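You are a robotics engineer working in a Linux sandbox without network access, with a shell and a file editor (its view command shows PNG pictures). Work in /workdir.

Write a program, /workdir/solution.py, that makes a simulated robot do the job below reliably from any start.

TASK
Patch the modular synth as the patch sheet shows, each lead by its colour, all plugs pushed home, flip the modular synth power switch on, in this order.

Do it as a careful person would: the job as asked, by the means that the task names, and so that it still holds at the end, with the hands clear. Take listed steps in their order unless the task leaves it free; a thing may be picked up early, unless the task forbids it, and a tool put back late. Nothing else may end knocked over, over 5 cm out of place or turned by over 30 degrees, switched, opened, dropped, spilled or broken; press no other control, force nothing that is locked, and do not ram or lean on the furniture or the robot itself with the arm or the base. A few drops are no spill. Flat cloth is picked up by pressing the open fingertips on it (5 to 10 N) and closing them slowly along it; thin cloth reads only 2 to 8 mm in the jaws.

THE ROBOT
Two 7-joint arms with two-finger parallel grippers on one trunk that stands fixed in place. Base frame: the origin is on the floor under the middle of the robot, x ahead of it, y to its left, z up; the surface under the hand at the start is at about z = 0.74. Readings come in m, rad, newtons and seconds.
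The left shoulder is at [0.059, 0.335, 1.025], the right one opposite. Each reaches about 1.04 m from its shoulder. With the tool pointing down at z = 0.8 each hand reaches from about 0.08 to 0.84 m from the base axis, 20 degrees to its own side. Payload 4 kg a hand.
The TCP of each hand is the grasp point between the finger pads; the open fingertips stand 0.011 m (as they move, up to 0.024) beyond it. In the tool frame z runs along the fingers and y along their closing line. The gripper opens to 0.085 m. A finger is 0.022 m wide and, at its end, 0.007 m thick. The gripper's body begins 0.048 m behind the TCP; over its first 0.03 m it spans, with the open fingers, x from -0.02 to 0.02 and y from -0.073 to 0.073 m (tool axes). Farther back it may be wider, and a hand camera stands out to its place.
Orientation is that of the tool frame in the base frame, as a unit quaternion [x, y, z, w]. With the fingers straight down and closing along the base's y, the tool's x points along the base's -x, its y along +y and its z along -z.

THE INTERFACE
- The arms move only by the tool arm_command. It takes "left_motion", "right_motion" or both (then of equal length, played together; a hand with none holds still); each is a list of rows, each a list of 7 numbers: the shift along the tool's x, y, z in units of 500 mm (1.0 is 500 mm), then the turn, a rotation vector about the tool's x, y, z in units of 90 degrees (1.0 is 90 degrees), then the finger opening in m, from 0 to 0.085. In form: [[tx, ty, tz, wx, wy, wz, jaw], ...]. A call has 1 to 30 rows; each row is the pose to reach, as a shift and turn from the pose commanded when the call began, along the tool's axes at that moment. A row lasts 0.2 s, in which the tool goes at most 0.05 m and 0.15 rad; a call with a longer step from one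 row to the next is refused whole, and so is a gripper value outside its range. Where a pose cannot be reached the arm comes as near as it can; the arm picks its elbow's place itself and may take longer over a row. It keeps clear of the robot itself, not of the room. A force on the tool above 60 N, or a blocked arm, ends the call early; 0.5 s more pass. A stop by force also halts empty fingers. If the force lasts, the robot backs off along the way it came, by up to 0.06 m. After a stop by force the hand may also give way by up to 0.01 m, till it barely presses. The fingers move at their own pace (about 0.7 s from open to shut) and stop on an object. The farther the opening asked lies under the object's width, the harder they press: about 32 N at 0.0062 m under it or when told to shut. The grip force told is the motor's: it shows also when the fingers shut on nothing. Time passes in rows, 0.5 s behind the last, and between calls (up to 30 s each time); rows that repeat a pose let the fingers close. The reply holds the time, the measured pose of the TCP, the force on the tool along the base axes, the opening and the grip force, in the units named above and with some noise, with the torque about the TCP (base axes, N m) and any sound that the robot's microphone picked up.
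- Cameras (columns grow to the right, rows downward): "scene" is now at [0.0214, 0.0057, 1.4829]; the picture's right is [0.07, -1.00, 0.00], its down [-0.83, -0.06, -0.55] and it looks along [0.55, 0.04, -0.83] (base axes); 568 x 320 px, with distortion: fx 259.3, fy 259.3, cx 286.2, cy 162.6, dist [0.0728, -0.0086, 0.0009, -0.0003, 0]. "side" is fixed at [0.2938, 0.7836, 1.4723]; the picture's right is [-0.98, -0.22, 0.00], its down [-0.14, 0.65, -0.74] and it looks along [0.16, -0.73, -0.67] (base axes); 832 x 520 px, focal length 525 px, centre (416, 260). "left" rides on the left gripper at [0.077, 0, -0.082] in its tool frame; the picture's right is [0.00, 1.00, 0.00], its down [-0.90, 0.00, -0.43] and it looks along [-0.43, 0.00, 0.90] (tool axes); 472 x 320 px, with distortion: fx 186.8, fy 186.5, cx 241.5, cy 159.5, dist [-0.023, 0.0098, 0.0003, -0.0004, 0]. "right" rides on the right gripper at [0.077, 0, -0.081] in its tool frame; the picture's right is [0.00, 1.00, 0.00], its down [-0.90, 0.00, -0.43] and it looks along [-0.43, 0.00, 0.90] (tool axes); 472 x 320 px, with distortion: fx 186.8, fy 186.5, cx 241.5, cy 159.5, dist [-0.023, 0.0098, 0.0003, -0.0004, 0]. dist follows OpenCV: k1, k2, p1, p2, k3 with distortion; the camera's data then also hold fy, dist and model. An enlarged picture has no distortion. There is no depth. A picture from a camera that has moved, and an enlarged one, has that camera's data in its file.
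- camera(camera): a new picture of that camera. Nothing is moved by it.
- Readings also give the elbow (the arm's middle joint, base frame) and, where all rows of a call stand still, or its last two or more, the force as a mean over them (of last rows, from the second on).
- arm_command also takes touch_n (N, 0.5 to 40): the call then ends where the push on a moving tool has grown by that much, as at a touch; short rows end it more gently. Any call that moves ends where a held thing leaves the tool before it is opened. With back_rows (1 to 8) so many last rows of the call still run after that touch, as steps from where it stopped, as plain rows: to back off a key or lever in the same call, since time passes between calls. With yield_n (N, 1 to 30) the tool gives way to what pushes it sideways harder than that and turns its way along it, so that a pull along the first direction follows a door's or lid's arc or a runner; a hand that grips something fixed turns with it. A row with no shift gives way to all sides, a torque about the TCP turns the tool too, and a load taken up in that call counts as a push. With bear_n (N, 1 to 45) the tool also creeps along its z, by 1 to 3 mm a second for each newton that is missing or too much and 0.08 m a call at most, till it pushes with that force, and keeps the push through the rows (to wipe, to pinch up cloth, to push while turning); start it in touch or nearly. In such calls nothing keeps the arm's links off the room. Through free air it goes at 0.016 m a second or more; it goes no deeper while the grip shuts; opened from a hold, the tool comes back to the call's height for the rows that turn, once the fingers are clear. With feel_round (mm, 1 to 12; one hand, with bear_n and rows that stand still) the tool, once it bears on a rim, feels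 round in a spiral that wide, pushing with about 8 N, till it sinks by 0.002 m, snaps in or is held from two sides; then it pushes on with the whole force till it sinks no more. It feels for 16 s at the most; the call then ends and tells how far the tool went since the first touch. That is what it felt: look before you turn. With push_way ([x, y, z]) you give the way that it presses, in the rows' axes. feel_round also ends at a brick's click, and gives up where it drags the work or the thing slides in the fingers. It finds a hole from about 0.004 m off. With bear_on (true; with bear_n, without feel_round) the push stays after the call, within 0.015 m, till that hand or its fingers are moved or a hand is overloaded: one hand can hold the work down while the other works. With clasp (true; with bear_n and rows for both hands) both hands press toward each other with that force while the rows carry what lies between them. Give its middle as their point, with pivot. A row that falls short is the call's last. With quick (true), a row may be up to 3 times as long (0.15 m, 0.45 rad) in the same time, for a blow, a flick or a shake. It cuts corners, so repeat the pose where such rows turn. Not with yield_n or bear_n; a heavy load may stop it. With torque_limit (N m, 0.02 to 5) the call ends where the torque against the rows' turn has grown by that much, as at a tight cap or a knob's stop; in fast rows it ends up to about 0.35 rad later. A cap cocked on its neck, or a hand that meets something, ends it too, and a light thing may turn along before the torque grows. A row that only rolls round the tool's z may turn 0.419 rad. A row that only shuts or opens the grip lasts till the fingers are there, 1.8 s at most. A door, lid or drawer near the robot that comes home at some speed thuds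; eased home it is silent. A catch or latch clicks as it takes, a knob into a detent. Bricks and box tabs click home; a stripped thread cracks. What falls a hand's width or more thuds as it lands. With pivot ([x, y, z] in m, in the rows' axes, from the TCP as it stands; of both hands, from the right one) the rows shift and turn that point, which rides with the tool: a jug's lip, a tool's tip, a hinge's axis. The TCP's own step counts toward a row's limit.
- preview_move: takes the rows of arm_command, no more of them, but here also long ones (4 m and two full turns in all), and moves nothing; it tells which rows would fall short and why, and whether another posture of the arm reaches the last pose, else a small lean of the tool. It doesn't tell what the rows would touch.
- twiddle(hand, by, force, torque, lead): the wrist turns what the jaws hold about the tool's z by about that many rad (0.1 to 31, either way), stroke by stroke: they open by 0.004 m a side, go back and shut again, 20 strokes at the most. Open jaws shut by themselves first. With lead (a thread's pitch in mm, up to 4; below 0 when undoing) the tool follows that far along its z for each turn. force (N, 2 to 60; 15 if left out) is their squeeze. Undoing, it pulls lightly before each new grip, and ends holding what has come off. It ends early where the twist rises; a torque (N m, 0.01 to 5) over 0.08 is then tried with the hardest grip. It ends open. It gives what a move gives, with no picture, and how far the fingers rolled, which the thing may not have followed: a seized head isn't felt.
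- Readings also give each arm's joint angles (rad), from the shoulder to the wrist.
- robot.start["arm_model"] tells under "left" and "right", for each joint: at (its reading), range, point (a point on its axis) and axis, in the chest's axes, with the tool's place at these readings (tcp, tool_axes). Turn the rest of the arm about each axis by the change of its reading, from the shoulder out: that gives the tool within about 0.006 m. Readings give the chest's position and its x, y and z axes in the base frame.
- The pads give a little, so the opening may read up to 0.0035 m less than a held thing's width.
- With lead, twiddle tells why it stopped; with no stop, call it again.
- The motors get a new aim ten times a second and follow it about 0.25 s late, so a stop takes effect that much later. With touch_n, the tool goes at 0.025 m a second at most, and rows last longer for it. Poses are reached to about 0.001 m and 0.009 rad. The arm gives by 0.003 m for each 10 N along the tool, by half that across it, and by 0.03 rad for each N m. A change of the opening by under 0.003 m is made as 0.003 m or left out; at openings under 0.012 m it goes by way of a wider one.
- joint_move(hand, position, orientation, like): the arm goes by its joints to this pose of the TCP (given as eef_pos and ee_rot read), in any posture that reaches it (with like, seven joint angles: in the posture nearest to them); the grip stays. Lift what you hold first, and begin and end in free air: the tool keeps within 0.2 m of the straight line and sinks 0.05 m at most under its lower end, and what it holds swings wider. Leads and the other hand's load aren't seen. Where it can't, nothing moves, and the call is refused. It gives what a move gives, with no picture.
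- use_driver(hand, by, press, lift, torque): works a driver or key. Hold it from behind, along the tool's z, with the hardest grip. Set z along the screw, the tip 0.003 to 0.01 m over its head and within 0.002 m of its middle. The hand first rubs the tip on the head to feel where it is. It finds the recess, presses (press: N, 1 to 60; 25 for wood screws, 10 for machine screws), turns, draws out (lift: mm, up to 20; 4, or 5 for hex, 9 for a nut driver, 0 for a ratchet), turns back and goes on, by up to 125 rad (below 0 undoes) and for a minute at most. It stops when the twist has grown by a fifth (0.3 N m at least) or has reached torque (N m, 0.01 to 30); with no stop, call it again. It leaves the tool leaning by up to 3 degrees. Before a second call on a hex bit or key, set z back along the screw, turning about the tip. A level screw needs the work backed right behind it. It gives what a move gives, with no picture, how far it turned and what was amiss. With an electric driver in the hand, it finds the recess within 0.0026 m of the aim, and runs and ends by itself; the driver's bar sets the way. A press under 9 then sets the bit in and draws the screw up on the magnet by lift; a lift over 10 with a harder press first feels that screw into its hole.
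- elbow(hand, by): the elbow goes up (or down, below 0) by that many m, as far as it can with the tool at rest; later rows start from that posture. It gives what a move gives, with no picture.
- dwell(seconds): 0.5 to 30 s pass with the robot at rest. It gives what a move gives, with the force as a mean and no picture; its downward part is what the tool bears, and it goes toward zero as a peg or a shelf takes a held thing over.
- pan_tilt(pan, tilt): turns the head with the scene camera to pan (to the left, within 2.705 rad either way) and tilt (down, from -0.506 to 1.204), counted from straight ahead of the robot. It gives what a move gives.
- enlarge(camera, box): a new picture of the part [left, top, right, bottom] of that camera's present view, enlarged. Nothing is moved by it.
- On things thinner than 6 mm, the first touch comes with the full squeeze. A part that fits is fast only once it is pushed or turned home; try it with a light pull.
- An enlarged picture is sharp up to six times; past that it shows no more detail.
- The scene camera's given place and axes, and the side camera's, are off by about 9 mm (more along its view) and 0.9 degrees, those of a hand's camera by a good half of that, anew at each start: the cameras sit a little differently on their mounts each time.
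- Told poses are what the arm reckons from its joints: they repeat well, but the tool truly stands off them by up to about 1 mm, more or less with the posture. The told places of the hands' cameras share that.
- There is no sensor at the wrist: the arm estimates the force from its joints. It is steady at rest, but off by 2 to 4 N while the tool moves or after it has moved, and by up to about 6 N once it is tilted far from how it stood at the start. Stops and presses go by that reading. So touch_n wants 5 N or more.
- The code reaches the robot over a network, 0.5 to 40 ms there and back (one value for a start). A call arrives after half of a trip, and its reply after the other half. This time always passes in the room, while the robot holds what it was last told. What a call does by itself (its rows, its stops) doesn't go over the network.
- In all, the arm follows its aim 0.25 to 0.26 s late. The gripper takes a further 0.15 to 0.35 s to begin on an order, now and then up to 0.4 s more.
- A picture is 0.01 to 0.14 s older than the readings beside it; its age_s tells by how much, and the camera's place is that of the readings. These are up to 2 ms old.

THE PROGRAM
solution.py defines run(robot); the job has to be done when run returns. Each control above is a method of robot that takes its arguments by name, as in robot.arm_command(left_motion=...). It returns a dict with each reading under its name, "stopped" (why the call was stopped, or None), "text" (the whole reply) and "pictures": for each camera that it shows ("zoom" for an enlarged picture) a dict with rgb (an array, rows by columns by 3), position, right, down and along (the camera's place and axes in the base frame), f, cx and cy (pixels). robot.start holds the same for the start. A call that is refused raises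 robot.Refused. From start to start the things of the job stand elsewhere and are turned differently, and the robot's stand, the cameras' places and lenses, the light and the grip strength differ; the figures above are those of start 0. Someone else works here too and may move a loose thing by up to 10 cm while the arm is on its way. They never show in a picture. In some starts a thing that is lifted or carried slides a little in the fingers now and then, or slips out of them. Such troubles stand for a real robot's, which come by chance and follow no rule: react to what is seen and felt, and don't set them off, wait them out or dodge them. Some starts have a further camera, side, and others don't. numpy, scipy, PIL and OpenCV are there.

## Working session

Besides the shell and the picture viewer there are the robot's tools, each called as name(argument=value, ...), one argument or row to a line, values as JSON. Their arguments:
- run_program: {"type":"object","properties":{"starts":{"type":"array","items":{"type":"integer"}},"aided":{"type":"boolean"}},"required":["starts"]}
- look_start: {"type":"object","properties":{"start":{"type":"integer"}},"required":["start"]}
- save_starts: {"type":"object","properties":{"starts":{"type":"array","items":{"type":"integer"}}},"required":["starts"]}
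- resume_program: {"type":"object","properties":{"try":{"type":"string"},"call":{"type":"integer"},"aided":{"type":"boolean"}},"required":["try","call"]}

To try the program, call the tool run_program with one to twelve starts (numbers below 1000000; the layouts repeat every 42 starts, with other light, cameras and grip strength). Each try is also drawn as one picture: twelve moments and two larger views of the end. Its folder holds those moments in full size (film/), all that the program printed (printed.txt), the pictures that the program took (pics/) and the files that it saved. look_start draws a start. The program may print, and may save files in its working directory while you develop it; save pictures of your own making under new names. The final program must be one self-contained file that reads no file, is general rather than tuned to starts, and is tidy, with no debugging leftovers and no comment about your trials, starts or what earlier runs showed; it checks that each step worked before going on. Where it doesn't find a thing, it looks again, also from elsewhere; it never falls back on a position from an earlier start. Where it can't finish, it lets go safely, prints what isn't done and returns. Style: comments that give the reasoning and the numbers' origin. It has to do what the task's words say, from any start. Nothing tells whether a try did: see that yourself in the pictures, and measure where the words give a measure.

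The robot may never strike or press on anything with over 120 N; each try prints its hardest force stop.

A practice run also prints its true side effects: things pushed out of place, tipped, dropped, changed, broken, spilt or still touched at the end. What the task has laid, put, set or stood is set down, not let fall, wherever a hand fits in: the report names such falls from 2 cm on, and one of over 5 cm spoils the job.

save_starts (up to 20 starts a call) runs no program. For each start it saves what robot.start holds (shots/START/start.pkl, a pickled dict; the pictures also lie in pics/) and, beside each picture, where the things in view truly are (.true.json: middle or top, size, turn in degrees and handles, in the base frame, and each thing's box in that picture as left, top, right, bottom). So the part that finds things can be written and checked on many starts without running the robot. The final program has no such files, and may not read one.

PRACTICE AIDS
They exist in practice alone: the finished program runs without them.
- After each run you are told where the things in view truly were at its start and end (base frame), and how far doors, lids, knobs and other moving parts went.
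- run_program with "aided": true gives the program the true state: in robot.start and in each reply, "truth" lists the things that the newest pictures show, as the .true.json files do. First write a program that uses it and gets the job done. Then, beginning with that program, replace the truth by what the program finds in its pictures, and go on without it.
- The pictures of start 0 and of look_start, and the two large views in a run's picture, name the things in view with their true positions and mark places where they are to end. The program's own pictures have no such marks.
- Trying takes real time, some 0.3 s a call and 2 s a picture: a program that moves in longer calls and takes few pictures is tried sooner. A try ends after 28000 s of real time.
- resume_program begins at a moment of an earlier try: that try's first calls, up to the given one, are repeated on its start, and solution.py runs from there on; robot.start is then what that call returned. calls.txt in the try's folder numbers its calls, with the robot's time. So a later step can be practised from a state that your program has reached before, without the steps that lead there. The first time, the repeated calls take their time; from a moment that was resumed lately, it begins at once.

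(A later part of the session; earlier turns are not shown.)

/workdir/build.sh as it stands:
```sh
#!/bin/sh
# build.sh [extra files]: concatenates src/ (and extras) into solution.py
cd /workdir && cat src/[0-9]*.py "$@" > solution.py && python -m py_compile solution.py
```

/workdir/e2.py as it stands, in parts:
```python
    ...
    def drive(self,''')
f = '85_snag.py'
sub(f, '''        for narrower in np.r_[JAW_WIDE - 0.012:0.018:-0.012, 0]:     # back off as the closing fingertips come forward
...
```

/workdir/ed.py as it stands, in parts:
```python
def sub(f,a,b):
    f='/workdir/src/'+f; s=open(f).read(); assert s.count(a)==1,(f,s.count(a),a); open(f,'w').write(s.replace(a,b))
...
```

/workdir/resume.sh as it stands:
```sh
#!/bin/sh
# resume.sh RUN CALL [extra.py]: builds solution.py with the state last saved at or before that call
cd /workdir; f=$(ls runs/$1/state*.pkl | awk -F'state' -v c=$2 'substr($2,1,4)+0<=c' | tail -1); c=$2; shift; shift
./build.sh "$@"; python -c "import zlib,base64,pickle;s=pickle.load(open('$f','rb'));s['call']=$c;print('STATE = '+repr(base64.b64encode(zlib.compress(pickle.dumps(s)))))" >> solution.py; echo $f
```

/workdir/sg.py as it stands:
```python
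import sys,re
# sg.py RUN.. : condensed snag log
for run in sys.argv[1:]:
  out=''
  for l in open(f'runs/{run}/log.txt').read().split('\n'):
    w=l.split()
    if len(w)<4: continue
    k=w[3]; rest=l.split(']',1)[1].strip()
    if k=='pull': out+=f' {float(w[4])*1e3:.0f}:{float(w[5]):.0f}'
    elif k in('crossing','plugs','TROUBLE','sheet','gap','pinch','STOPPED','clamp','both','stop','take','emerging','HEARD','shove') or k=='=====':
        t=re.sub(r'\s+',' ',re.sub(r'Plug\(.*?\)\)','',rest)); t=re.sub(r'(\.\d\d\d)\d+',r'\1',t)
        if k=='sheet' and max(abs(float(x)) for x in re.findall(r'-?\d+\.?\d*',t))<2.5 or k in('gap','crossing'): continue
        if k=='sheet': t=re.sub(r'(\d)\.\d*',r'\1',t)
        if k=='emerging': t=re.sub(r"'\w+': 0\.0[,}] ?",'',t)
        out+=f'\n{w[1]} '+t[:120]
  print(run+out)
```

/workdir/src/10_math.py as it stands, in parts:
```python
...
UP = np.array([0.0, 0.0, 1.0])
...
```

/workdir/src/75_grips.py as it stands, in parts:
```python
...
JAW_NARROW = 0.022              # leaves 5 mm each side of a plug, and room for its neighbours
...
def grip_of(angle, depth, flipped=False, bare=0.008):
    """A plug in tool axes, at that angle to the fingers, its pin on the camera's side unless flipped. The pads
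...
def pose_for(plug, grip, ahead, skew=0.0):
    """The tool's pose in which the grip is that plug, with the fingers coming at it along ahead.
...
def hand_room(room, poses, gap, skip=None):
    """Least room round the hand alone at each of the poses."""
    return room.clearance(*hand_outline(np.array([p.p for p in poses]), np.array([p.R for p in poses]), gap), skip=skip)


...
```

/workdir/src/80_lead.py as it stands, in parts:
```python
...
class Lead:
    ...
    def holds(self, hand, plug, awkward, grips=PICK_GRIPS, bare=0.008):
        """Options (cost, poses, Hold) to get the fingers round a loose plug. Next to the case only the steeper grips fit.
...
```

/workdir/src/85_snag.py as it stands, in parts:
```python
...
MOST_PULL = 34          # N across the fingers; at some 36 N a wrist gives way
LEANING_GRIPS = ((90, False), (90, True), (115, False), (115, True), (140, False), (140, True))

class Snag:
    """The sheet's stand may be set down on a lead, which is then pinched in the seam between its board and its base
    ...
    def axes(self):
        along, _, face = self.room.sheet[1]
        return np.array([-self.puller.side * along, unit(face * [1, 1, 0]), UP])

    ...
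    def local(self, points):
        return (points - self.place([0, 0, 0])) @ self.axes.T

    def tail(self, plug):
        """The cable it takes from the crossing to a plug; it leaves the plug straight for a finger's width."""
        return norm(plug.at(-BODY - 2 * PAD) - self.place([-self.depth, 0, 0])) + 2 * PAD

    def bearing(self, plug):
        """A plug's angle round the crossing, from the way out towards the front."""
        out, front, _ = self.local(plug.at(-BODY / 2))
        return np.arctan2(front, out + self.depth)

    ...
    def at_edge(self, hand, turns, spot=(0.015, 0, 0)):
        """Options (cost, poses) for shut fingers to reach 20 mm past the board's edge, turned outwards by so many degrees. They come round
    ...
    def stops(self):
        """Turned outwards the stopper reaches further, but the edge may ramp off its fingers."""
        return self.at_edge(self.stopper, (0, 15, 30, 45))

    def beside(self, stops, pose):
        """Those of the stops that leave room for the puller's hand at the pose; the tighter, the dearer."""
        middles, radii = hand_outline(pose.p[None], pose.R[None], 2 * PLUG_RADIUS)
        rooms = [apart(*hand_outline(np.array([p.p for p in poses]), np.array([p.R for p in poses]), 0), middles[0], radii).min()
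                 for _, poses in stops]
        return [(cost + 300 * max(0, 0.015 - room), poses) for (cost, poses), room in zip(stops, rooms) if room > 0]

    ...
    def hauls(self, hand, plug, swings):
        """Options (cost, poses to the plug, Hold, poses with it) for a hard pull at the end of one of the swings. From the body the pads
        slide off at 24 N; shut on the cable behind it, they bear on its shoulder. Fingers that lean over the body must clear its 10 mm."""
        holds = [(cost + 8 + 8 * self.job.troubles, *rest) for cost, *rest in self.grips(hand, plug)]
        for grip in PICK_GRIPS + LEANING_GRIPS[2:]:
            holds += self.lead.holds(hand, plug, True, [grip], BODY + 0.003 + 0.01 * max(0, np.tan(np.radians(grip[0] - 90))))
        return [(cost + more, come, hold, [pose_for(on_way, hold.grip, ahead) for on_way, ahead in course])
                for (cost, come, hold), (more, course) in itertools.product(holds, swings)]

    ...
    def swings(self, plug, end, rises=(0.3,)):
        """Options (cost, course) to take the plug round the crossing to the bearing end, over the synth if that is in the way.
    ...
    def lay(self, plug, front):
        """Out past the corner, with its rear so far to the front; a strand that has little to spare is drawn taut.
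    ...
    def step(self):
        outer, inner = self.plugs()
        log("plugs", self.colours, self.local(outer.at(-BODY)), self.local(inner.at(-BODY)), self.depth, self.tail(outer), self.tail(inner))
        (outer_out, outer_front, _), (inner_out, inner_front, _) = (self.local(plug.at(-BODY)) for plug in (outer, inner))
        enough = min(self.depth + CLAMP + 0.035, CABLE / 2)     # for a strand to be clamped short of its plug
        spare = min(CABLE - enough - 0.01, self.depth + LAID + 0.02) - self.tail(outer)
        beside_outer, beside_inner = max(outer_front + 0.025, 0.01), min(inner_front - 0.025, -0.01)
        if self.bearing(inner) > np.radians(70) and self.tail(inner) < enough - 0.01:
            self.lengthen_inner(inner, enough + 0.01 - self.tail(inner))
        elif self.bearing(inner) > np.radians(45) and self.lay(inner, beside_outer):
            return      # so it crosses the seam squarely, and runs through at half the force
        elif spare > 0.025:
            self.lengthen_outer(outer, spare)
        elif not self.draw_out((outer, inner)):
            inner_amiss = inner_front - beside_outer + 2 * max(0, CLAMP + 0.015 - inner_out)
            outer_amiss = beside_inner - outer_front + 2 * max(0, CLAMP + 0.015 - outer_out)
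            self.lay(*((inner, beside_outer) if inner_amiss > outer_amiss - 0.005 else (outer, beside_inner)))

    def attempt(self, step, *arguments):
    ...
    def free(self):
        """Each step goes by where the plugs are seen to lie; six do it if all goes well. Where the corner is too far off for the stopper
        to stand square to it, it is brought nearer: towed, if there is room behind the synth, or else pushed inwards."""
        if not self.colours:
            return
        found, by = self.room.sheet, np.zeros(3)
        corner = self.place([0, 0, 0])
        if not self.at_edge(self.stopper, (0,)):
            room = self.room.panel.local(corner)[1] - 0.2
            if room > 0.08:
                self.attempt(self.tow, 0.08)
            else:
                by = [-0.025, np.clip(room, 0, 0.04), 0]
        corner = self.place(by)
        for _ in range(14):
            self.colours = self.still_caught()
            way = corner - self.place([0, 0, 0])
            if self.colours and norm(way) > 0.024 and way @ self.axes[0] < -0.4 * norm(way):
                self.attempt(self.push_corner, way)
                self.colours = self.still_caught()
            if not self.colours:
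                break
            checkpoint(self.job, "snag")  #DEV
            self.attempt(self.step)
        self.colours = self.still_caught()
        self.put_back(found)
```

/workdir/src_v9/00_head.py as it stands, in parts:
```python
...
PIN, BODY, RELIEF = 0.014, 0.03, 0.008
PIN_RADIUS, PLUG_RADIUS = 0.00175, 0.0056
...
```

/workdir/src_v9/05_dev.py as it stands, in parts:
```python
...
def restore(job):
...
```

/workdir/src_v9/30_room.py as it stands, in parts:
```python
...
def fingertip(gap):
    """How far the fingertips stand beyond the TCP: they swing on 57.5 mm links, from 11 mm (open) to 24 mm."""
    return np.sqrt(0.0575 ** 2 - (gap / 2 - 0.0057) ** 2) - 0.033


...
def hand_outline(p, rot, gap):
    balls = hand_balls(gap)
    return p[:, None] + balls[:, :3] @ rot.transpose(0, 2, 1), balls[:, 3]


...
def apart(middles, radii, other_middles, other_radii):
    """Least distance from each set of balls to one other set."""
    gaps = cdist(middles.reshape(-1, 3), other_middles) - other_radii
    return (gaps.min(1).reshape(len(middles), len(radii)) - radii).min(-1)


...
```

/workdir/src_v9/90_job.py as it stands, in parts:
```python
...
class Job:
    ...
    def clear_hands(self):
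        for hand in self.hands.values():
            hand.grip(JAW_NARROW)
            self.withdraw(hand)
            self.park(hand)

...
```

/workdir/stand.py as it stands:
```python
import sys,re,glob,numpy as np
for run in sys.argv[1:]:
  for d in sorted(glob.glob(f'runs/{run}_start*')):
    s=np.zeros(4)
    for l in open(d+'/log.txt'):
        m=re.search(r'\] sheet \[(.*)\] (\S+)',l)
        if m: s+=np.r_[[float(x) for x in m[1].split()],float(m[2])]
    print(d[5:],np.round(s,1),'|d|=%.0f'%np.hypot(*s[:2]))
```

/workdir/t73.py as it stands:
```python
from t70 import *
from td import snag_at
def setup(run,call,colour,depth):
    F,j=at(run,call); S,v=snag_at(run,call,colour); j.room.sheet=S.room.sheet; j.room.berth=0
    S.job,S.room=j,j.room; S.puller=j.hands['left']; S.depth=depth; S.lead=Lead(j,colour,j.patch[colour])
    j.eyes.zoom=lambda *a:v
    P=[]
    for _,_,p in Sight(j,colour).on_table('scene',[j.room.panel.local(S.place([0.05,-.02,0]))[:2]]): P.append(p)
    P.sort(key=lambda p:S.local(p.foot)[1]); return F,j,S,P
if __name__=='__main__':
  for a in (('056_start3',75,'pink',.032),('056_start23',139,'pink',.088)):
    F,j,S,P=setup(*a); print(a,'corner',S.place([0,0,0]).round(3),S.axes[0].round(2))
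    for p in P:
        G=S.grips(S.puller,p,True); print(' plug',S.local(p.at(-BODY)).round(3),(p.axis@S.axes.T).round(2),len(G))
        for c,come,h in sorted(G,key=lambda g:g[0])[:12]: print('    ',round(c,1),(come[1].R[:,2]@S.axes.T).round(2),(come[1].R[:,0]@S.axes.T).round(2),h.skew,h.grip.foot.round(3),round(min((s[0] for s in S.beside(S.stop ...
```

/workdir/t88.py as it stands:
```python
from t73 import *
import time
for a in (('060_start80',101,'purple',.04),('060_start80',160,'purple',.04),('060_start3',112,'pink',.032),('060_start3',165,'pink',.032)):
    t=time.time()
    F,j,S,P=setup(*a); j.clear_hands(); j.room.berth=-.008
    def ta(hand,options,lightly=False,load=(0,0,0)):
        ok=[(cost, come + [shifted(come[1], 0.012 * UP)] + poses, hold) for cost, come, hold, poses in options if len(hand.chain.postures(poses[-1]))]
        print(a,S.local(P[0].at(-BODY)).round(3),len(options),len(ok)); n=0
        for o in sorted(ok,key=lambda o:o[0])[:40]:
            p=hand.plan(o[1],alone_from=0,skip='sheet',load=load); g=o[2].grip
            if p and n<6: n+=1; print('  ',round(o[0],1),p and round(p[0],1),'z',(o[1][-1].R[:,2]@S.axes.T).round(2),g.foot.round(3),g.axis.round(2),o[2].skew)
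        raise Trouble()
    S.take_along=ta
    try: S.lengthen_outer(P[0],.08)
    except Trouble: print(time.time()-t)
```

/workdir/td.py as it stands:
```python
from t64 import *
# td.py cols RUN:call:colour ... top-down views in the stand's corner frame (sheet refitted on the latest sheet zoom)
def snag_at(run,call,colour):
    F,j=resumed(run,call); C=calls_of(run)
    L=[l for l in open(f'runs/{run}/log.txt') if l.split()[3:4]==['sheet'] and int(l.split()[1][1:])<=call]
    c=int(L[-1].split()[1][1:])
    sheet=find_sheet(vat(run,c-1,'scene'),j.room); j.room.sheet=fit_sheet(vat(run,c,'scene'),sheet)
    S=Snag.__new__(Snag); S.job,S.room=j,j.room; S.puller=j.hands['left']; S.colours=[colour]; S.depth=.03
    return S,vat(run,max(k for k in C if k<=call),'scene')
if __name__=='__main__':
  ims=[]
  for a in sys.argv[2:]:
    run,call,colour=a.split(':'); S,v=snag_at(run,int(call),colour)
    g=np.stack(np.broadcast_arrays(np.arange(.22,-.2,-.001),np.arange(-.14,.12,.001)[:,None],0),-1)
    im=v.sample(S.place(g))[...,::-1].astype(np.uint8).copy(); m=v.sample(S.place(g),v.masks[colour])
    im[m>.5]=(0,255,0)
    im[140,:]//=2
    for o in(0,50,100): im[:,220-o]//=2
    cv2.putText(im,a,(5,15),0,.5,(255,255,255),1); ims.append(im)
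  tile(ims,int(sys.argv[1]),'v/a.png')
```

```bash
cd /workdir && cat > t89.py <<'EOF'
from t73 import *
for a in (('060_start80',101,'purple',.04),('060_start80',160,'purple',.04),('060_start3',112,'pink',.032)):
    F,j,S,P=setup(*a); j.clear_hands(); j.room.berth=-.008; hand=S.puller; plug=P[0]; stops=S.stops()
    print(a,len(stops))
    for grip in ((115,False),(140,False),(140,True),(155,False)):
        bare=BODY + 0.003 + 0.01 * max(0, np.tan(np.radians(grip[0] - 90)))
        H=S.lead.holds(hand,plug,True,[grip],bare)
        g=grip_of(np.radians(grip[0]),PLUG_RADIUS-.001,grip[1],bare)
        r=[]
        for more,course in S.swings(plug,-0.08):
            pose=pose_for(course[-1][0],g,course[-1][1]); middles,radii=hand_outline(pose.p[None],pose.R[None],0.003)
            rooms=[apart(*hand_outline(np.array([p.p for p in poses]), np.array([p.R for p in poses]), 0), middles[0], radii).min() for _,poses in stops]
            r.append(round(max(rooms),4))
        print('  ',grip,len(H),round(hand_room(j.room,[pose_for(plug,g,-UP)],JAW_NARROW)[0],4),r,S.local(pose.p+fingertip(0)*pose.R[:,2]).round(3))
EOF
OMP_NUM_THREADS=1 python t89.py
```

```text
('060_start80', 101, 'purple', 0.04) 6
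   (115, False) 4 0.0069 [np.float64(-0.0162), np.float64(-0.0201), np.float64(-0.018)] [ 0.017 -0.004  0.014]
   (140, False) 3 0.0043 [np.float64(-0.0103), np.float64(-0.007), np.float64(-0.0083)] [ 0.013 -0.002  0.017]
   (140, True) 3 0.0062 [np.float64(-0.0103), np.float64(-0.007), np.float64(-0.0087)] [ 0.013 -0.002  0.017]
   (155, False) 0 -0.033 [np.float64(-0.0094), np.float64(-0.0081), np.float64(-0.0095)] [ 0.006 -0.001  0.018]
('060_start80', 160, 'purple', 0.04) 8
   (115, False) 6 0.0232 [np.float64(-0.0176), np.float64(-0.021), np.float64(-0.0189)] [ 0.015 -0.004  0.014]
   (140, False) 6 0.0042 [np.float64(-0.0114), np.float64(-0.0079), np.float64(-0.0081)] [ 0.011 -0.002  0.017]
   (140, True) 6 0.0224 [np.float64(-0.0114), np.float64(-0.0081), np.float64(-0.0101)] [ 0.011 -0.002  0.017]
   (155, False) 0 -0.0331 [np.float64(-0.0085), np.float64(-0.0082), np.float64(-0.0085)] [ 0.004 -0.001  0.018]
('060_start3', 112, 'pink', 0.032) 9
   (115, False) 3 0.0062 [np.float64(-0.0205), np.float64(-0.0222), np.float64(-0.0198)] [ 0.012 -0.003  0.014]
   (140, False) 4 0.0043 [np.float64(-0.0107), np.float64(-0.0088), np.float64(-0.0089)] [ 0.007 -0.001  0.017]
   (140, True) 4 0.0054 [np.float64(-0.0107), np.float64(-0.0095), np.float64(-0.012)] [ 0.007 -0.001  0.017]
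   (155, False) 0 -0.033 [np.float64(-0.0103), np.float64(-0.0086), np.float64(-0.008)] [0.    0.    0.018]
```

```bash
cd /workdir && python - <<'EOF'
from ed import *
sub('85_snag.py','''        """Turned outwards the stopper reaches further, but the edge may ramp off its fingers."""
        return self.at_edge(self.stopper, (0, 15, 30, 45))
''','''        """Turned outwards the stopper reaches further, but the edge may ramp off its fingers; 16 mm higher up it leaves more room."""
        return [(cost + more, poses) for more, spot in ((0, (0.015, 0, 0)), (2, (0.015, -0.008, 0.014)))
                for cost, poses in self.at_edge(self.stopper, (0, 15, 30, 45), spot)]
''')
EOF
OMP_NUM_THREADS=1 python t88.py
```

```text
('060_start80', 101, 'purple', 0.04) [ 0.03  -0.043  0.003] 24 24
   17.1 4.1 z [-0.76 -0.13 -0.63] [0.013 0.    0.015] [ 0.64  0.   -0.77] -0.3
   17.3 4.0 z [-0.76 -0.13 -0.63] [-0.013  0.     0.015] [-0.64  0.   -0.77] -0.3
   17.6 4.2 z [-0.76 -0.29 -0.58] [0.013 0.    0.015] [ 0.64  0.   -0.77] -0.3
   18.1 4.3 z [-0.76 -0.29 -0.58] [-0.013  0.     0.015] [-0.64  0.   -0.77] -0.3
   18.3 2.2 z [-0.76 -0.13 -0.63] [0.013 0.    0.015] [ 0.64  0.   -0.77] -0.55
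   18.6 2.2 z [-0.76 -0.13 -0.63] [-0.013  0.     0.015] [-0.64  0.   -0.77] -0.55
4.545516729354858
('060_start80', 160, 'purple', 0.04) [ 0.04  -0.009  0.003] 54 54
   12.2 1.5 z [-0.76  0.06 -0.64] [0.013 0.    0.015] [ 0.64  0.   -0.77] 0
   12.4 2.0 z [-0.76  0.06 -0.64] [-0.013  0.     0.015] [-0.64  0.   -0.77] 0
   13.4 1.1 z [-0.76 -0.13 -0.63] [0.013 0.    0.015] [ 0.64  0.   -0.77] 0
   13.7 1.6 z [-0.76 -0.13 -0.63] [-0.013  0.     0.015] [-0.64  0.   -0.77] 0
   14.4 1.3 z [-0.76 -0.29 -0.58] [0.013 0.    0.015] [ 0.64  0.   -0.77] 0
   14.6 1.7 z [-0.76 -0.29 -0.58] [-0.013  0.     0.015] [-0.64  0.   -0.77] 0
6.9082136154174805
('060_start3', 112, 'pink', 0.032) [ 0.028 -0.018  0.003] 54 42
   13.3 2.0 z [-0.76 -0.13 -0.63] [0.013 0.    0.015] [ 0.64  0.   -0.77] 0
   13.5 2.0 z [-0.76 -0.13 -0.63] [-0.013  0.     0.015] [-0.64  0.   -0.77] 0
   14.9 1.8 z [-0.76 -0.29 -0.58] [0.013 0.    0.015] [ 0.64  0.   -0.77] 0
   15.3 2.0 z [-0.76 -0.29 -0.58] [-0.013  0.     0.015] [-0.64  0.   -0.77] 0
   16.8 2.6 z [-0.76 -0.13 -0.63] [0.013 0.    0.015] [ 0.64  0.   -0.77] -0.3
   16.8 2.6 z [-0.76 -0.13 -0.63] [0.013 0.    0.015] [ 0.64  0.   -0.77] 0.3
6.71271824836731
('060_start3', 165, 'pink', 0.032) [ 0.031 -0.023  0.003] 39 39
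   12.7 1.7 z [-0.76 -0.13 -0.63] [0.013 0.    0.015] [ 0.64  0.   -0.77] 0
   12.9 2.0 z [-0.76 -0.13 -0.63] [-0.013  0.     0.015] [-0.64  0.   -0.77] 0
   14.6 1.6 z [-0.76 -0.29 -0.58] [0.013 0.    0.015] [ 0.64  0.   -0.77] 0
   15.0 1.9 z [-0.76 -0.29 -0.58] [-0.013  0.     0.015] [-0.64  0.   -0.77] 0
   16.2 1.6 z [-0.76 -0.13 -0.63] [0.013 0.    0.015] [ 0.64  0.   -0.77] -0.3
   16.4 1.9 z [-0.76 -0.13 -0.63] [-0.013  0.     0.015] [-0.64  0.   -0.77] -0.3
6.2923688888549805
```

```bash
cd /workdir && cat > t89.py <<'EOF'
from t73 import *
for a in (('060_start80',101,'purple',.04),('060_start80',160,'purple',.04),('060_start3',112,'pink',.032)):
    F,j,S,P=setup(*a); j.clear_hands(); j.room.berth=-.008; hand=S.puller; plug=P[0]; stops=S.stops()
    print(a,len(stops))
    grip=(140,False)
    bare=BODY + 0.003 + 0.01 * max(0, np.tan(np.radians(grip[0] - 90)))
    g=grip_of(np.radians(grip[0]),PLUG_RADIUS-.001,grip[1],bare)
    for more,course in S.swings(plug,-0.08)[:2]:
        pose=pose_for(course[-1][0],g,course[-1][1]); middles,radii=hand_outline(pose.p[None],pose.R[None],0.003)
        for c,poses in sorted(stops,key=lambda s:s[0])[:9]:
            print('   ',round(c,1),(poses[-1].R[:,2]@S.axes.T).round(2),S.local(poses[-1].p).round(3),apart(*hand_outline(np.array([p.p for p in poses]), np.array([p.R for p in poses]), 0), middles[0], radii).round(3))
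        print()
EOF
OMP_NUM_THREADS=1 python t89.py
```

```text
('060_start80', 101, 'purple', 0.04) 13
    2.5 [ 0.   -0.82 -0.57] [ 0.015 -0.014  0.034] [ 0.075  0.007 -0.013 -0.005 -0.011]
    3.0 [ 0.18 -0.68 -0.71] [ 0.014 -0.015  0.034] [ 0.081  0.013 -0.007  0.004 -0.011]
    3.2 [ 0.21 -0.79 -0.57] [ 0.014 -0.014  0.034] [ 0.08   0.012 -0.007  0.004 -0.011]
    4.2 [ 0.   -0.82 -0.57] [ 0.015 -0.022  0.048] [ 0.074  0.011 -0.007  0.    -0.007]
    5.0 [ 0.23 -0.88 -0.42] [ 0.014 -0.022  0.047] [ 0.082  0.015 -0.     0.009  0.001]
    5.0 [ 0.18 -0.68 -0.71] [ 0.014 -0.023  0.048] [ 0.078  0.016 -0.002  0.007  0.001]
    5.2 [ 0.21 -0.79 -0.57] [ 0.014 -0.022  0.048] [ 0.08   0.016 -0.001  0.008  0.001]
    5.4 [ 0.45 -0.78 -0.42] [ 0.013 -0.014  0.033] [ 0.083  0.012 -0.01   0.001 -0.011]
    5.4 [ 0.35 -0.61 -0.71] [ 0.014 -0.015  0.034] [ 0.085  0.017 -0.01   0.001 -0.01 ]

    2.5 [ 0.   -0.82 -0.57] [ 0.015 -0.014  0.034] [ 0.061 -0.001 -0.017 -0.006 -0.017]
    3.0 [ 0.18 -0.68 -0.71] [ 0.014 -0.015  0.034] [ 0.071  0.003 -0.01   0.    -0.009]
    3.2 [ 0.21 -0.79 -0.57] [ 0.014 -0.014  0.034] [ 0.073  0.007 -0.009  0.002 -0.01 ]
    4.2 [ 0.   -0.82 -0.57] [ 0.015 -0.022  0.048] [ 0.058 -0.014 -0.017 -0.014 -0.008]
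    5.0 [ 0.23 -0.88 -0.42] [ 0.014 -0.022  0.047] [ 0.072  0.01  -0.006  0.004 -0.002]
    5.0 [ 0.18 -0.68 -0.71] [ 0.014 -0.023  0.048] [ 0.069 -0.002 -0.019 -0.009  0.001]
    5.2 [ 0.21 -0.79 -0.57] [ 0.014 -0.022  0.048] [ 0.071  0.005 -0.01  -0.001 -0.   ]
    5.4 [ 0.45 -0.78 -0.42] [ 0.013 -0.014  0.033] [ 0.081  0.007 -0.004  0.006 -0.008]
    5.4 [ 0.35 -0.61 -0.71] [ 0.014 -0.015  0.034] [ 0.075  0.011 -0.004  0.006 -0.007]

('060_start80', 160, 'purple', 0.04) 16
    2.1 [ 0.   -0.82 -0.57] [ 0.015 -0.014  0.034] [ 0.074  0.005 -0.014 -0.006 -0.011]
    2.9 [ 0.18 -0.68 -0.71] [ 0.014 -0.015  0.034] [ 0.08   0.011 -0.008  0.002 -0.012]
    3.0 [ 0.23 -0.88 -0.42] [ 0.014 -0.014  0.033] [ 0.077  0.007 -0.009  0.003 -0.012]
    3.2 [ 0.21 -0.79 -0.57] [ 0.014 -0.014  0.034] [ 0.079  0.011 -0.008  0.003 -0.012]
    3.9 [ 0.   -0.82 -0.57] [ 0.015 -0.022  0.048] [ 0.073  0.009 -0.008 -0.001 -0.008]
    4.2 [ 0.   -0.91 -0.42] [ 0.015 -0.022  0.047] [ 0.074  0.008 -0.013 -0.005 -0.01 ]
    4.9 [ 0.18 -0.68 -0.71] [ 0.014 -0.023  0.048] [ 0.076  0.015 -0.004  0.006 -0.   ]
    5.0 [ 0.23 -0.88 -0.42] [ 0.014 -0.022  0.047] [ 0.08   0.014 -0.001  0.008  0.   ]
    5.1 [ 0.21 -0.79 -0.57] [ 0.014 -0.022  0.048] [ 0.078  0.015 -0.002  0.007 -0.   ]

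    2.1 [ 0.   -0.82 -0.57] [ 0.015 -0.014  0.034] [ 0.059 -0.002 -0.019 -0.007 -0.018]
    2.9 [ 0.18 -0.68 -0.71] [ 0.014 -0.015  0.034] [ 0.069  0.001 -0.011 -0.001 -0.01 ]
    3.0 [ 0.23 -0.88 -0.42] [ 0.014 -0.014  0.033] [ 0.073  0.003 -0.011 -0.002 -0.012]
    3.2 [ 0.21 -0.79 -0.57] [ 0.014 -0.014  0.034] [ 0.071  0.006 -0.011  0.001 -0.011]
    3.9 [ 0.   -0.82 -0.57] [ 0.015 -0.022  0.048] [ 0.057 -0.015 -0.018 -0.014 -0.009]
    4.2 [ 0.   -0.91 -0.42] [ 0.015 -0.022  0.047] [ 0.059 -0.002 -0.014 -0.005 -0.015]
    4.9 [ 0.18 -0.68 -0.71] [ 0.014 -0.023  0.048] [ 0.068 -0.003 -0.021 -0.01  -0.   ]
    5.0 [ 0.23 -0.88 -0.42] [ 0.014 -0.022  0.047] [ 0.07   0.009 -0.008  0.003 -0.003]
    5.1 [ 0.21 -0.79 -0.57] [ 0.014 -0.022  0.048] [ 0.069  0.004 -0.011 -0.003 -0.001]

('060_start3', 112, 'pink', 0.032) 17
    1.4 [-0.   -0.82 -0.57] [ 0.015 -0.014  0.034] [ 0.071  0.002 -0.016 -0.009 -0.012]
    2.1 [-0.   -0.91 -0.42] [ 0.015 -0.014  0.033] [ 0.069  0.    -0.018 -0.011 -0.013]
    2.9 [ 0.23 -0.88 -0.42] [ 0.014 -0.014  0.033] [ 0.074  0.007 -0.012 -0.001 -0.01 ]
    3.0 [ 0.18 -0.68 -0.71] [ 0.014 -0.015  0.034] [ 0.076  0.008 -0.011 -0.001 -0.011]
    3.2 [ 0.21 -0.79 -0.57] [ 0.014 -0.014  0.034] [ 0.076  0.008 -0.011 -0.    -0.01 ]
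    3.5 [-0.   -0.82 -0.57] [ 0.015 -0.022  0.048] [ 0.069  0.006 -0.009 -0.003 -0.01 ]
    4.3 [-0.   -0.91 -0.42] [ 0.015 -0.022  0.047] [ 0.071  0.005 -0.015 -0.008 -0.013]
    5.0 [ 0.18 -0.68 -0.71] [ 0.014 -0.023  0.048] [ 0.072  0.011 -0.005  0.003 -0.002]
    5.0 [ 0.23 -0.88 -0.42] [ 0.014 -0.022  0.047] [ 0.077  0.011 -0.003  0.005 -0.002]

    1.4 [-0.   -0.82 -0.57] [ 0.015 -0.014  0.034] [ 0.056 -0.004 -0.022 -0.01  -0.022]
    2.1 [-0.   -0.91 -0.42] [ 0.015 -0.014  0.033] [ 0.059 -0.003 -0.026 -0.015 -0.021]
    2.9 [ 0.23 -0.88 -0.42] [ 0.014 -0.014  0.033] [ 0.069  0.002 -0.013 -0.005 -0.013]
    3.0 [ 0.18 -0.68 -0.71] [ 0.014 -0.015  0.034] [ 0.066 -0.002 -0.015 -0.004 -0.01 ]
    3.2 [ 0.21 -0.79 -0.57] [ 0.014 -0.014  0.034] [ 0.068  0.004 -0.014 -0.003 -0.012]
    3.5 [-0.   -0.82 -0.57] [ 0.015 -0.022  0.048] [ 0.054 -0.018 -0.022 -0.016 -0.012]
    4.3 [-0.   -0.91 -0.42] [ 0.015 -0.022  0.047] [ 0.055 -0.004 -0.016 -0.007 -0.017]
    5.0 [ 0.18 -0.68 -0.71] [ 0.014 -0.023  0.048] [ 0.064 -0.007 -0.023 -0.014 -0.004]
    5.0 [ 0.23 -0.88 -0.42] [ 0.014 -0.022  0.047] [ 0.066  0.006 -0.011 -0.    -0.006]
```

```bash
cd /workdir && python - <<'EOF'
from ed import *
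sub('85_snag.py','''for (cost, poses), room in zip(stops, rooms) if room > 0]''','''for (cost, poses), room in zip(stops, rooms) if room > -0.004]''')
sub('85_snag.py','''"""Those of the stops that leave room for the puller's hand at the pose; the tighter, the dearer."""''','''"""Those of the stops that leave room for the puller's hand at the pose (the fingers' outlines are too stout); the tighter, the dearer."""''')
sub('85_snag.py',"for _ in range(14):","for _ in range(MOST_STEPS):")
sub('85_snag.py',"LEANING_GRIPS = (","MOST_STEPS = 14         # six free a lead if all goes well\nLEANING_GRIPS = (")
sub('85_snag.py',"Each step goes by where the plugs are seen to lie; six do it if all goes well. Where","Each step goes by where the plugs are seen to lie. Where")
EOF
sed -i 's/F,j,S,P=setup(\*a); j.clear_hands(); j.room.berth=-.008$/F,j,S,P=setup(*a); j.clear_hands(); j.room.berth=-.008; j.troubles=1/' t88.py; OMP_NUM_THREADS=1 python t88.py
cat > n2.py <<'EOF'

def work(self):
    restore(self); self.troubles = 1; self.attempt(self.free_leads); self.powered = True
Job.work = work
Snag.grazes = lambda self, c: False
MOST_STEPS = 3
EOF
```

```text
('060_start80', 101, 'purple', 0.04) [ 0.03  -0.043  0.003] 48 48
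   17.6 2.5 z [-0.76 -0.13 -0.63] [ 0.036  0.    -0.013] [ 0.64  0.   -0.77] -0.3
   17.7 2.6 z [-0.76 -0.29 -0.58] [ 0.036  0.    -0.013] [ 0.64  0.   -0.77] -0.3
   18.0 2.5 z [-0.76 -0.13 -0.63] [-0.036  0.    -0.013] [-0.64  0.   -0.77] -0.3
   18.5 3.0 z [-0.76 -0.29 -0.58] [-0.036  0.    -0.013] [-0.64  0.   -0.77] -0.3
   18.9 1.8 z [-0.76 -0.13 -0.63] [ 0.036  0.    -0.013] [ 0.64  0.   -0.77] -0.55
   19.0 1.7 z [-0.76 -0.29 -0.58] [ 0.036  0.    -0.013] [ 0.64  0.   -0.77] -0.55
5.469096899032593
('060_start80', 160, 'purple', 0.04) [ 0.04  -0.009  0.003] 108 108
   11.4 1.3 z [-0.76  0.06 -0.64] [ 0.036  0.    -0.013] [ 0.64  0.   -0.77] 0
   11.7 1.8 z [-0.76  0.06 -0.64] [-0.036  0.    -0.013] [-0.64  0.   -0.77] 0
   14.6 1.0 z [-0.76 -0.13 -0.63] [ 0.036  0.    -0.013] [ 0.64  0.   -0.77] 0
   14.6 1.2 z [-0.76 -0.29 -0.58] [ 0.036  0.    -0.013] [ 0.64  0.   -0.77] 0
   14.8 1.5 z [-0.76 -0.13 -0.63] [-0.036  0.    -0.013] [-0.64  0.   -0.77] 0
   14.9 1.5 z [-0.76  0.06 -0.64] [ 0.036  0.    -0.013] [ 0.64  0.   -0.77] -0.3
7.641170263290405
('060_start3', 112, 'pink', 0.032) [ 0.028 -0.018  0.003] 78 58
   15.1 1.7 z [-0.76 -0.29 -0.58] [ 0.036  0.    -0.013] [ 0.64  0.   -0.77] 0
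   18.6 2.5 z [-0.76 -0.29 -0.58] [ 0.036  0.    -0.013] [ 0.64  0.   -0.77] 0.3
   21.2 1.7 z [-0.76 -0.29 -0.58] [ 0.036  0.    -0.013] [ 0.64  0.   -0.77] 0
   21.2 2.8 z [-0.76 -0.29 -0.58] [ 0.036  0.    -0.013] [ 0.64  0.   -0.77] 0
   21.3 2.0 z [-0.76 -0.13 -0.63] [0.013 0.    0.015] [ 0.64  0.   -0.77] 0
   21.5 2.0 z [-0.76 -0.13 -0.63] [-0.013  0.     0.015] [-0.64  0.   -0.77] 0
6.926305770874023
('060_start3', 165, 'pink', 0.032) [ 0.031 -0.023  0.003] 63 63
   11.5 2.8 z [-0.76  0.06 -0.64] [ 0.036  0.    -0.013] [ 0.64  0.   -0.77] 0
   11.8 3.1 z [-0.76  0.06 -0.64] [-0.036  0.    -0.013] [-0.64  0.   -0.77] 0
   14.9 1.6 z [-0.76 -0.29 -0.58] [ 0.036  0.    -0.013] [ 0.64  0.   -0.77] 0
   15.0 2.9 z [-0.76  0.06 -0.64] [ 0.036  0.    -0.013] [ 0.64  0.   -0.77] -0.3
   15.9 3.1 z [-0.76  0.06 -0.64] [-0.036  0.    -0.013] [-0.64  0.   -0.77] -0.3
   17.6 3.0 z [-0.76  0.06 -0.64] [ 0.036  0.    -0.013] [ 0.64  0.   -0.77] 0
6.188622713088989
```

```bash
cd /workdir && ./resume.sh 060_start80 101 n2.py
```

```text
runs/060_start80/state0101_snag.pkl
```

resume_program(
  try="060_start80",
  call=101,
)

```text
start 80: the program ran to its end; ended at 406 s after 174 calls; force stops 0; side effects: none; picture: runs/063_start80/film.png
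truly, at the start (base frame, m): yellow patch lead middle [0.331, 0.302, 0.743]; yellow plug middle [0.368, 0.472, 0.746], turned -17.0 degrees; yellow plug middle [0.295, 0.132, 0.746], turned -17.0 degrees; blue patch lead middle [0.29, -0.216, 0.743]; blue plug middle [0.3, -0.042, 0.746], turned -8.0 degrees; blue plug middle [0.278, -0.389, 0.746], turned -8.0 degrees; green patch lead middle [0.292, 0.231, 0.743]; green plug middle [0.306, 0.404, 0.746], turned -9.0 degrees; green plug middle [0.278, 0.057, 0.746], turned -8.0 degrees; red patch lead middle [0.323, -0.102, 0.743]; red plug middle [0.329, 0.072, 0.746], turned -6.0 degrees; red plug middle [0.317, -0.275, 0.746], turned -5.0 degrees; purple patch lead middle [0.693, 0.206, 0.744]; purple plug middle [0.722, 0.376, 0.746], turned -14.0 degrees; purple plug middle [0.663, 0.035, 0.746], turned 170.0 degrees; orange patch lead middle [0.592, -0.126, 0.743]
truly, at the end (base frame, m): yellow patch lead middle [0.331, 0.302, 0.743]; yellow plug middle [0.368, 0.472, 0.746], turned -17.0 degrees; yellow plug middle [0.295, 0.132, 0.746], turned -17.0 degrees; blue patch lead middle [0.29, -0.216, 0.743]; blue plug middle [0.3, -0.042, 0.746], turned -8.0 degrees; blue plug middle [0.278, -0.389, 0.746], turned -8.0 degrees; green patch lead middle [0.292, 0.231, 0.743]; green plug middle [0.306, 0.404, 0.746], turned -9.0 degrees; green plug middle [0.278, 0.057, 0.746], turned -8.0 degrees; red patch lead middle [0.323, -0.102, 0.743]; red plug middle [0.329, 0.072, 0.746], turned -6.0 degrees; red plug middle [0.317, -0.275, 0.746], turned -5.0 degrees; purple patch lead middle [0.702, 0.325, 0.751]; purple plug middle [0.705, 0.458, 0.746], turned 3.0 degrees; purple plug middle [0.649, 0.374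, 0.746], turned 16.0 degrees; orange patch lead middle [0.592, -0.126, 0.743]
```

```bash
cd /workdir; python sg.py 063_start80 | cut -c1-220; cat runs/063_start80/printed.txt; python stand.py 063
```

```text
063_start80
c106 emerging {'red': 0.01, 'purple': 1.0, 'pink': 0.85}
c109 plugs ['purple'] [ 0.03 -0.041 0.002] [0.128 0.019 0.002] 0.039 0.080 0.171
c109 take left 20.417 [ 0.000 0.000 -1. ] -0.3 0.028 [ 0.246 -0.735 -0.631]
c129 sheet [ 0 -2 0] 0
c129 stop right 12.084 [ 0.453 -0.784 -0.422] 2:6 3:12 5:16 8:22 38:11 40:20 42:22 58:20 69:22 84:18 96:21
c167 sheet [-19 18 -0] -11
c168 shove [-0.018 0.020 0.000]
c168 stop left 0.153 [-0.211 -0.366 -0.906]
c187 sheet [ -3 -29 0] 2
c189 plugs ['purple'] [0.111 0.017 0.002] [0.111 0.067 0.002] 0.02 0.133 0.149
c189 take left 4.901 [ 0.000 -0.000 -1. ] 0 0.022 [ 0.240 -0.419 -0.875]
c205 stop right 3.291 [ 0.183 -0.683 -0.707] 12:0 19:6 19:11 21:16 42:10 46:14 52:17 62:18
c240 sheet [ 0 12 -0] -4
c242 plugs ['purple'] [0.154 0.016 0.002] [0.043 0.089 0.002] 0.022 0.177 0.112
c243 take left 0.916 [ 0.000 -0.000 -1. ] 0 0.022 [-0. 0. -1.]
063_start80 [-20.6  -1.6  -0.1 -12.9] |d|=21
```

```bash
cd /workdir && python - <<'EOF'
from ed import *
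sub('85_snag.py','''        elif self.bearing(inner) > np.radians(45) and self.lay(inner, beside_outer):
            return      # so it crosses the seam squarely, and runs through at half the force
        elif spare > 0.025:
''','''        elif self.bearing(outer) > np.radians(25) and self.tail(outer) > enough and self.lay(outer, -0.01):
            return      # out of the inner one's way
        elif self.bearing(inner) > np.radians(45) and self.lay(inner, beside_outer):
            return      # so it crosses the seam squarely, and runs through at half the force
        elif spare > 0.025 and self.tail(outer) < enough + 0.015:
''')
sub('85_snag.py',"cost + 8 + 8 * self.job.troubles","cost + 10 + 8 * self.job.troubles")
EOF
./build.sh && cat t13.py | head -20 && OMP_NUM_THREADS=1 timeout 280 python t13.py q 32 33 2>&1 | tail -5
```

```text
from fake import *
import io,contextlib,dev
PATCH=dict(green=[(1,0),(3,0)],blue=[(1,1),(2,0)],purple=[(3,1),(4,0)],red=[(2,2),(4,1)],pink=[(4,2),(5,0)],orange=[(3,2),(5,1)],yellow=[(0,2),(1,2)])
def layout(n):
    F=Fake(n); j=Job(F); v=j.eyes.lenses['scene']; P=j.room.panel=find_panel(v); j.room.sheet=find_sheet(v,j.room); j.plugs={}
    T={}
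    for f in glob.glob(f'shots/{n}/pics/*.true.json'):
        for t in json.load(open(f))['things']:
            if t['name'].endswith(' plug'): T.setdefault(t['name'].split()[0],set()).add(tuple(t['centre']))
    for c in PATCH:
        pts=np.array(sorted(T.get(c,[])))
        if len(pts)!=2: pts=P.place({'pink':[[-.38,.19,0],[-.03,.16,0]],'orange':[[.02,.17,0],[.37,.15,0]],'purple':[[-.38,.15,0],[-.03,.19,0]],'yellow':[[-.44,-.15,0],[-.1,-.15,0]],'green':[[-.42,-.11,0],[-.08,-.12,0]]}.get(c,[[0,-.13,0],[.35,-.13,0]]))
        pts[:,2]=j.room.table+PLUG_RADIUS; a=unit(pts[0]-pts[1]); j.plugs[c]=[Plug(pts[0]+.008*a,a),Plug(pts[1]-.008*a,-a)]
    return F,j
def _fl(s):
    for h in s.job.hands.values(): s.job.park(h)
    return [(0,p) for p in s.job.plugs[s.colour]]
Sight.find_loose=_fl
Survey.follow_synth=lambda s:None
Snag.emerging=lambda s,c:[]
32 [0.56 0.09] sim 502 calls 314 cpu 26 short 0 swap 0 round 2 nowatch 0 skew 0 pinned 0 tr  
33 [0.45 0.13] sim 480 calls 333 cpu 29 short 0 swap 2 round 1 nowatch 0 skew 0 pinned 0 tr  
```

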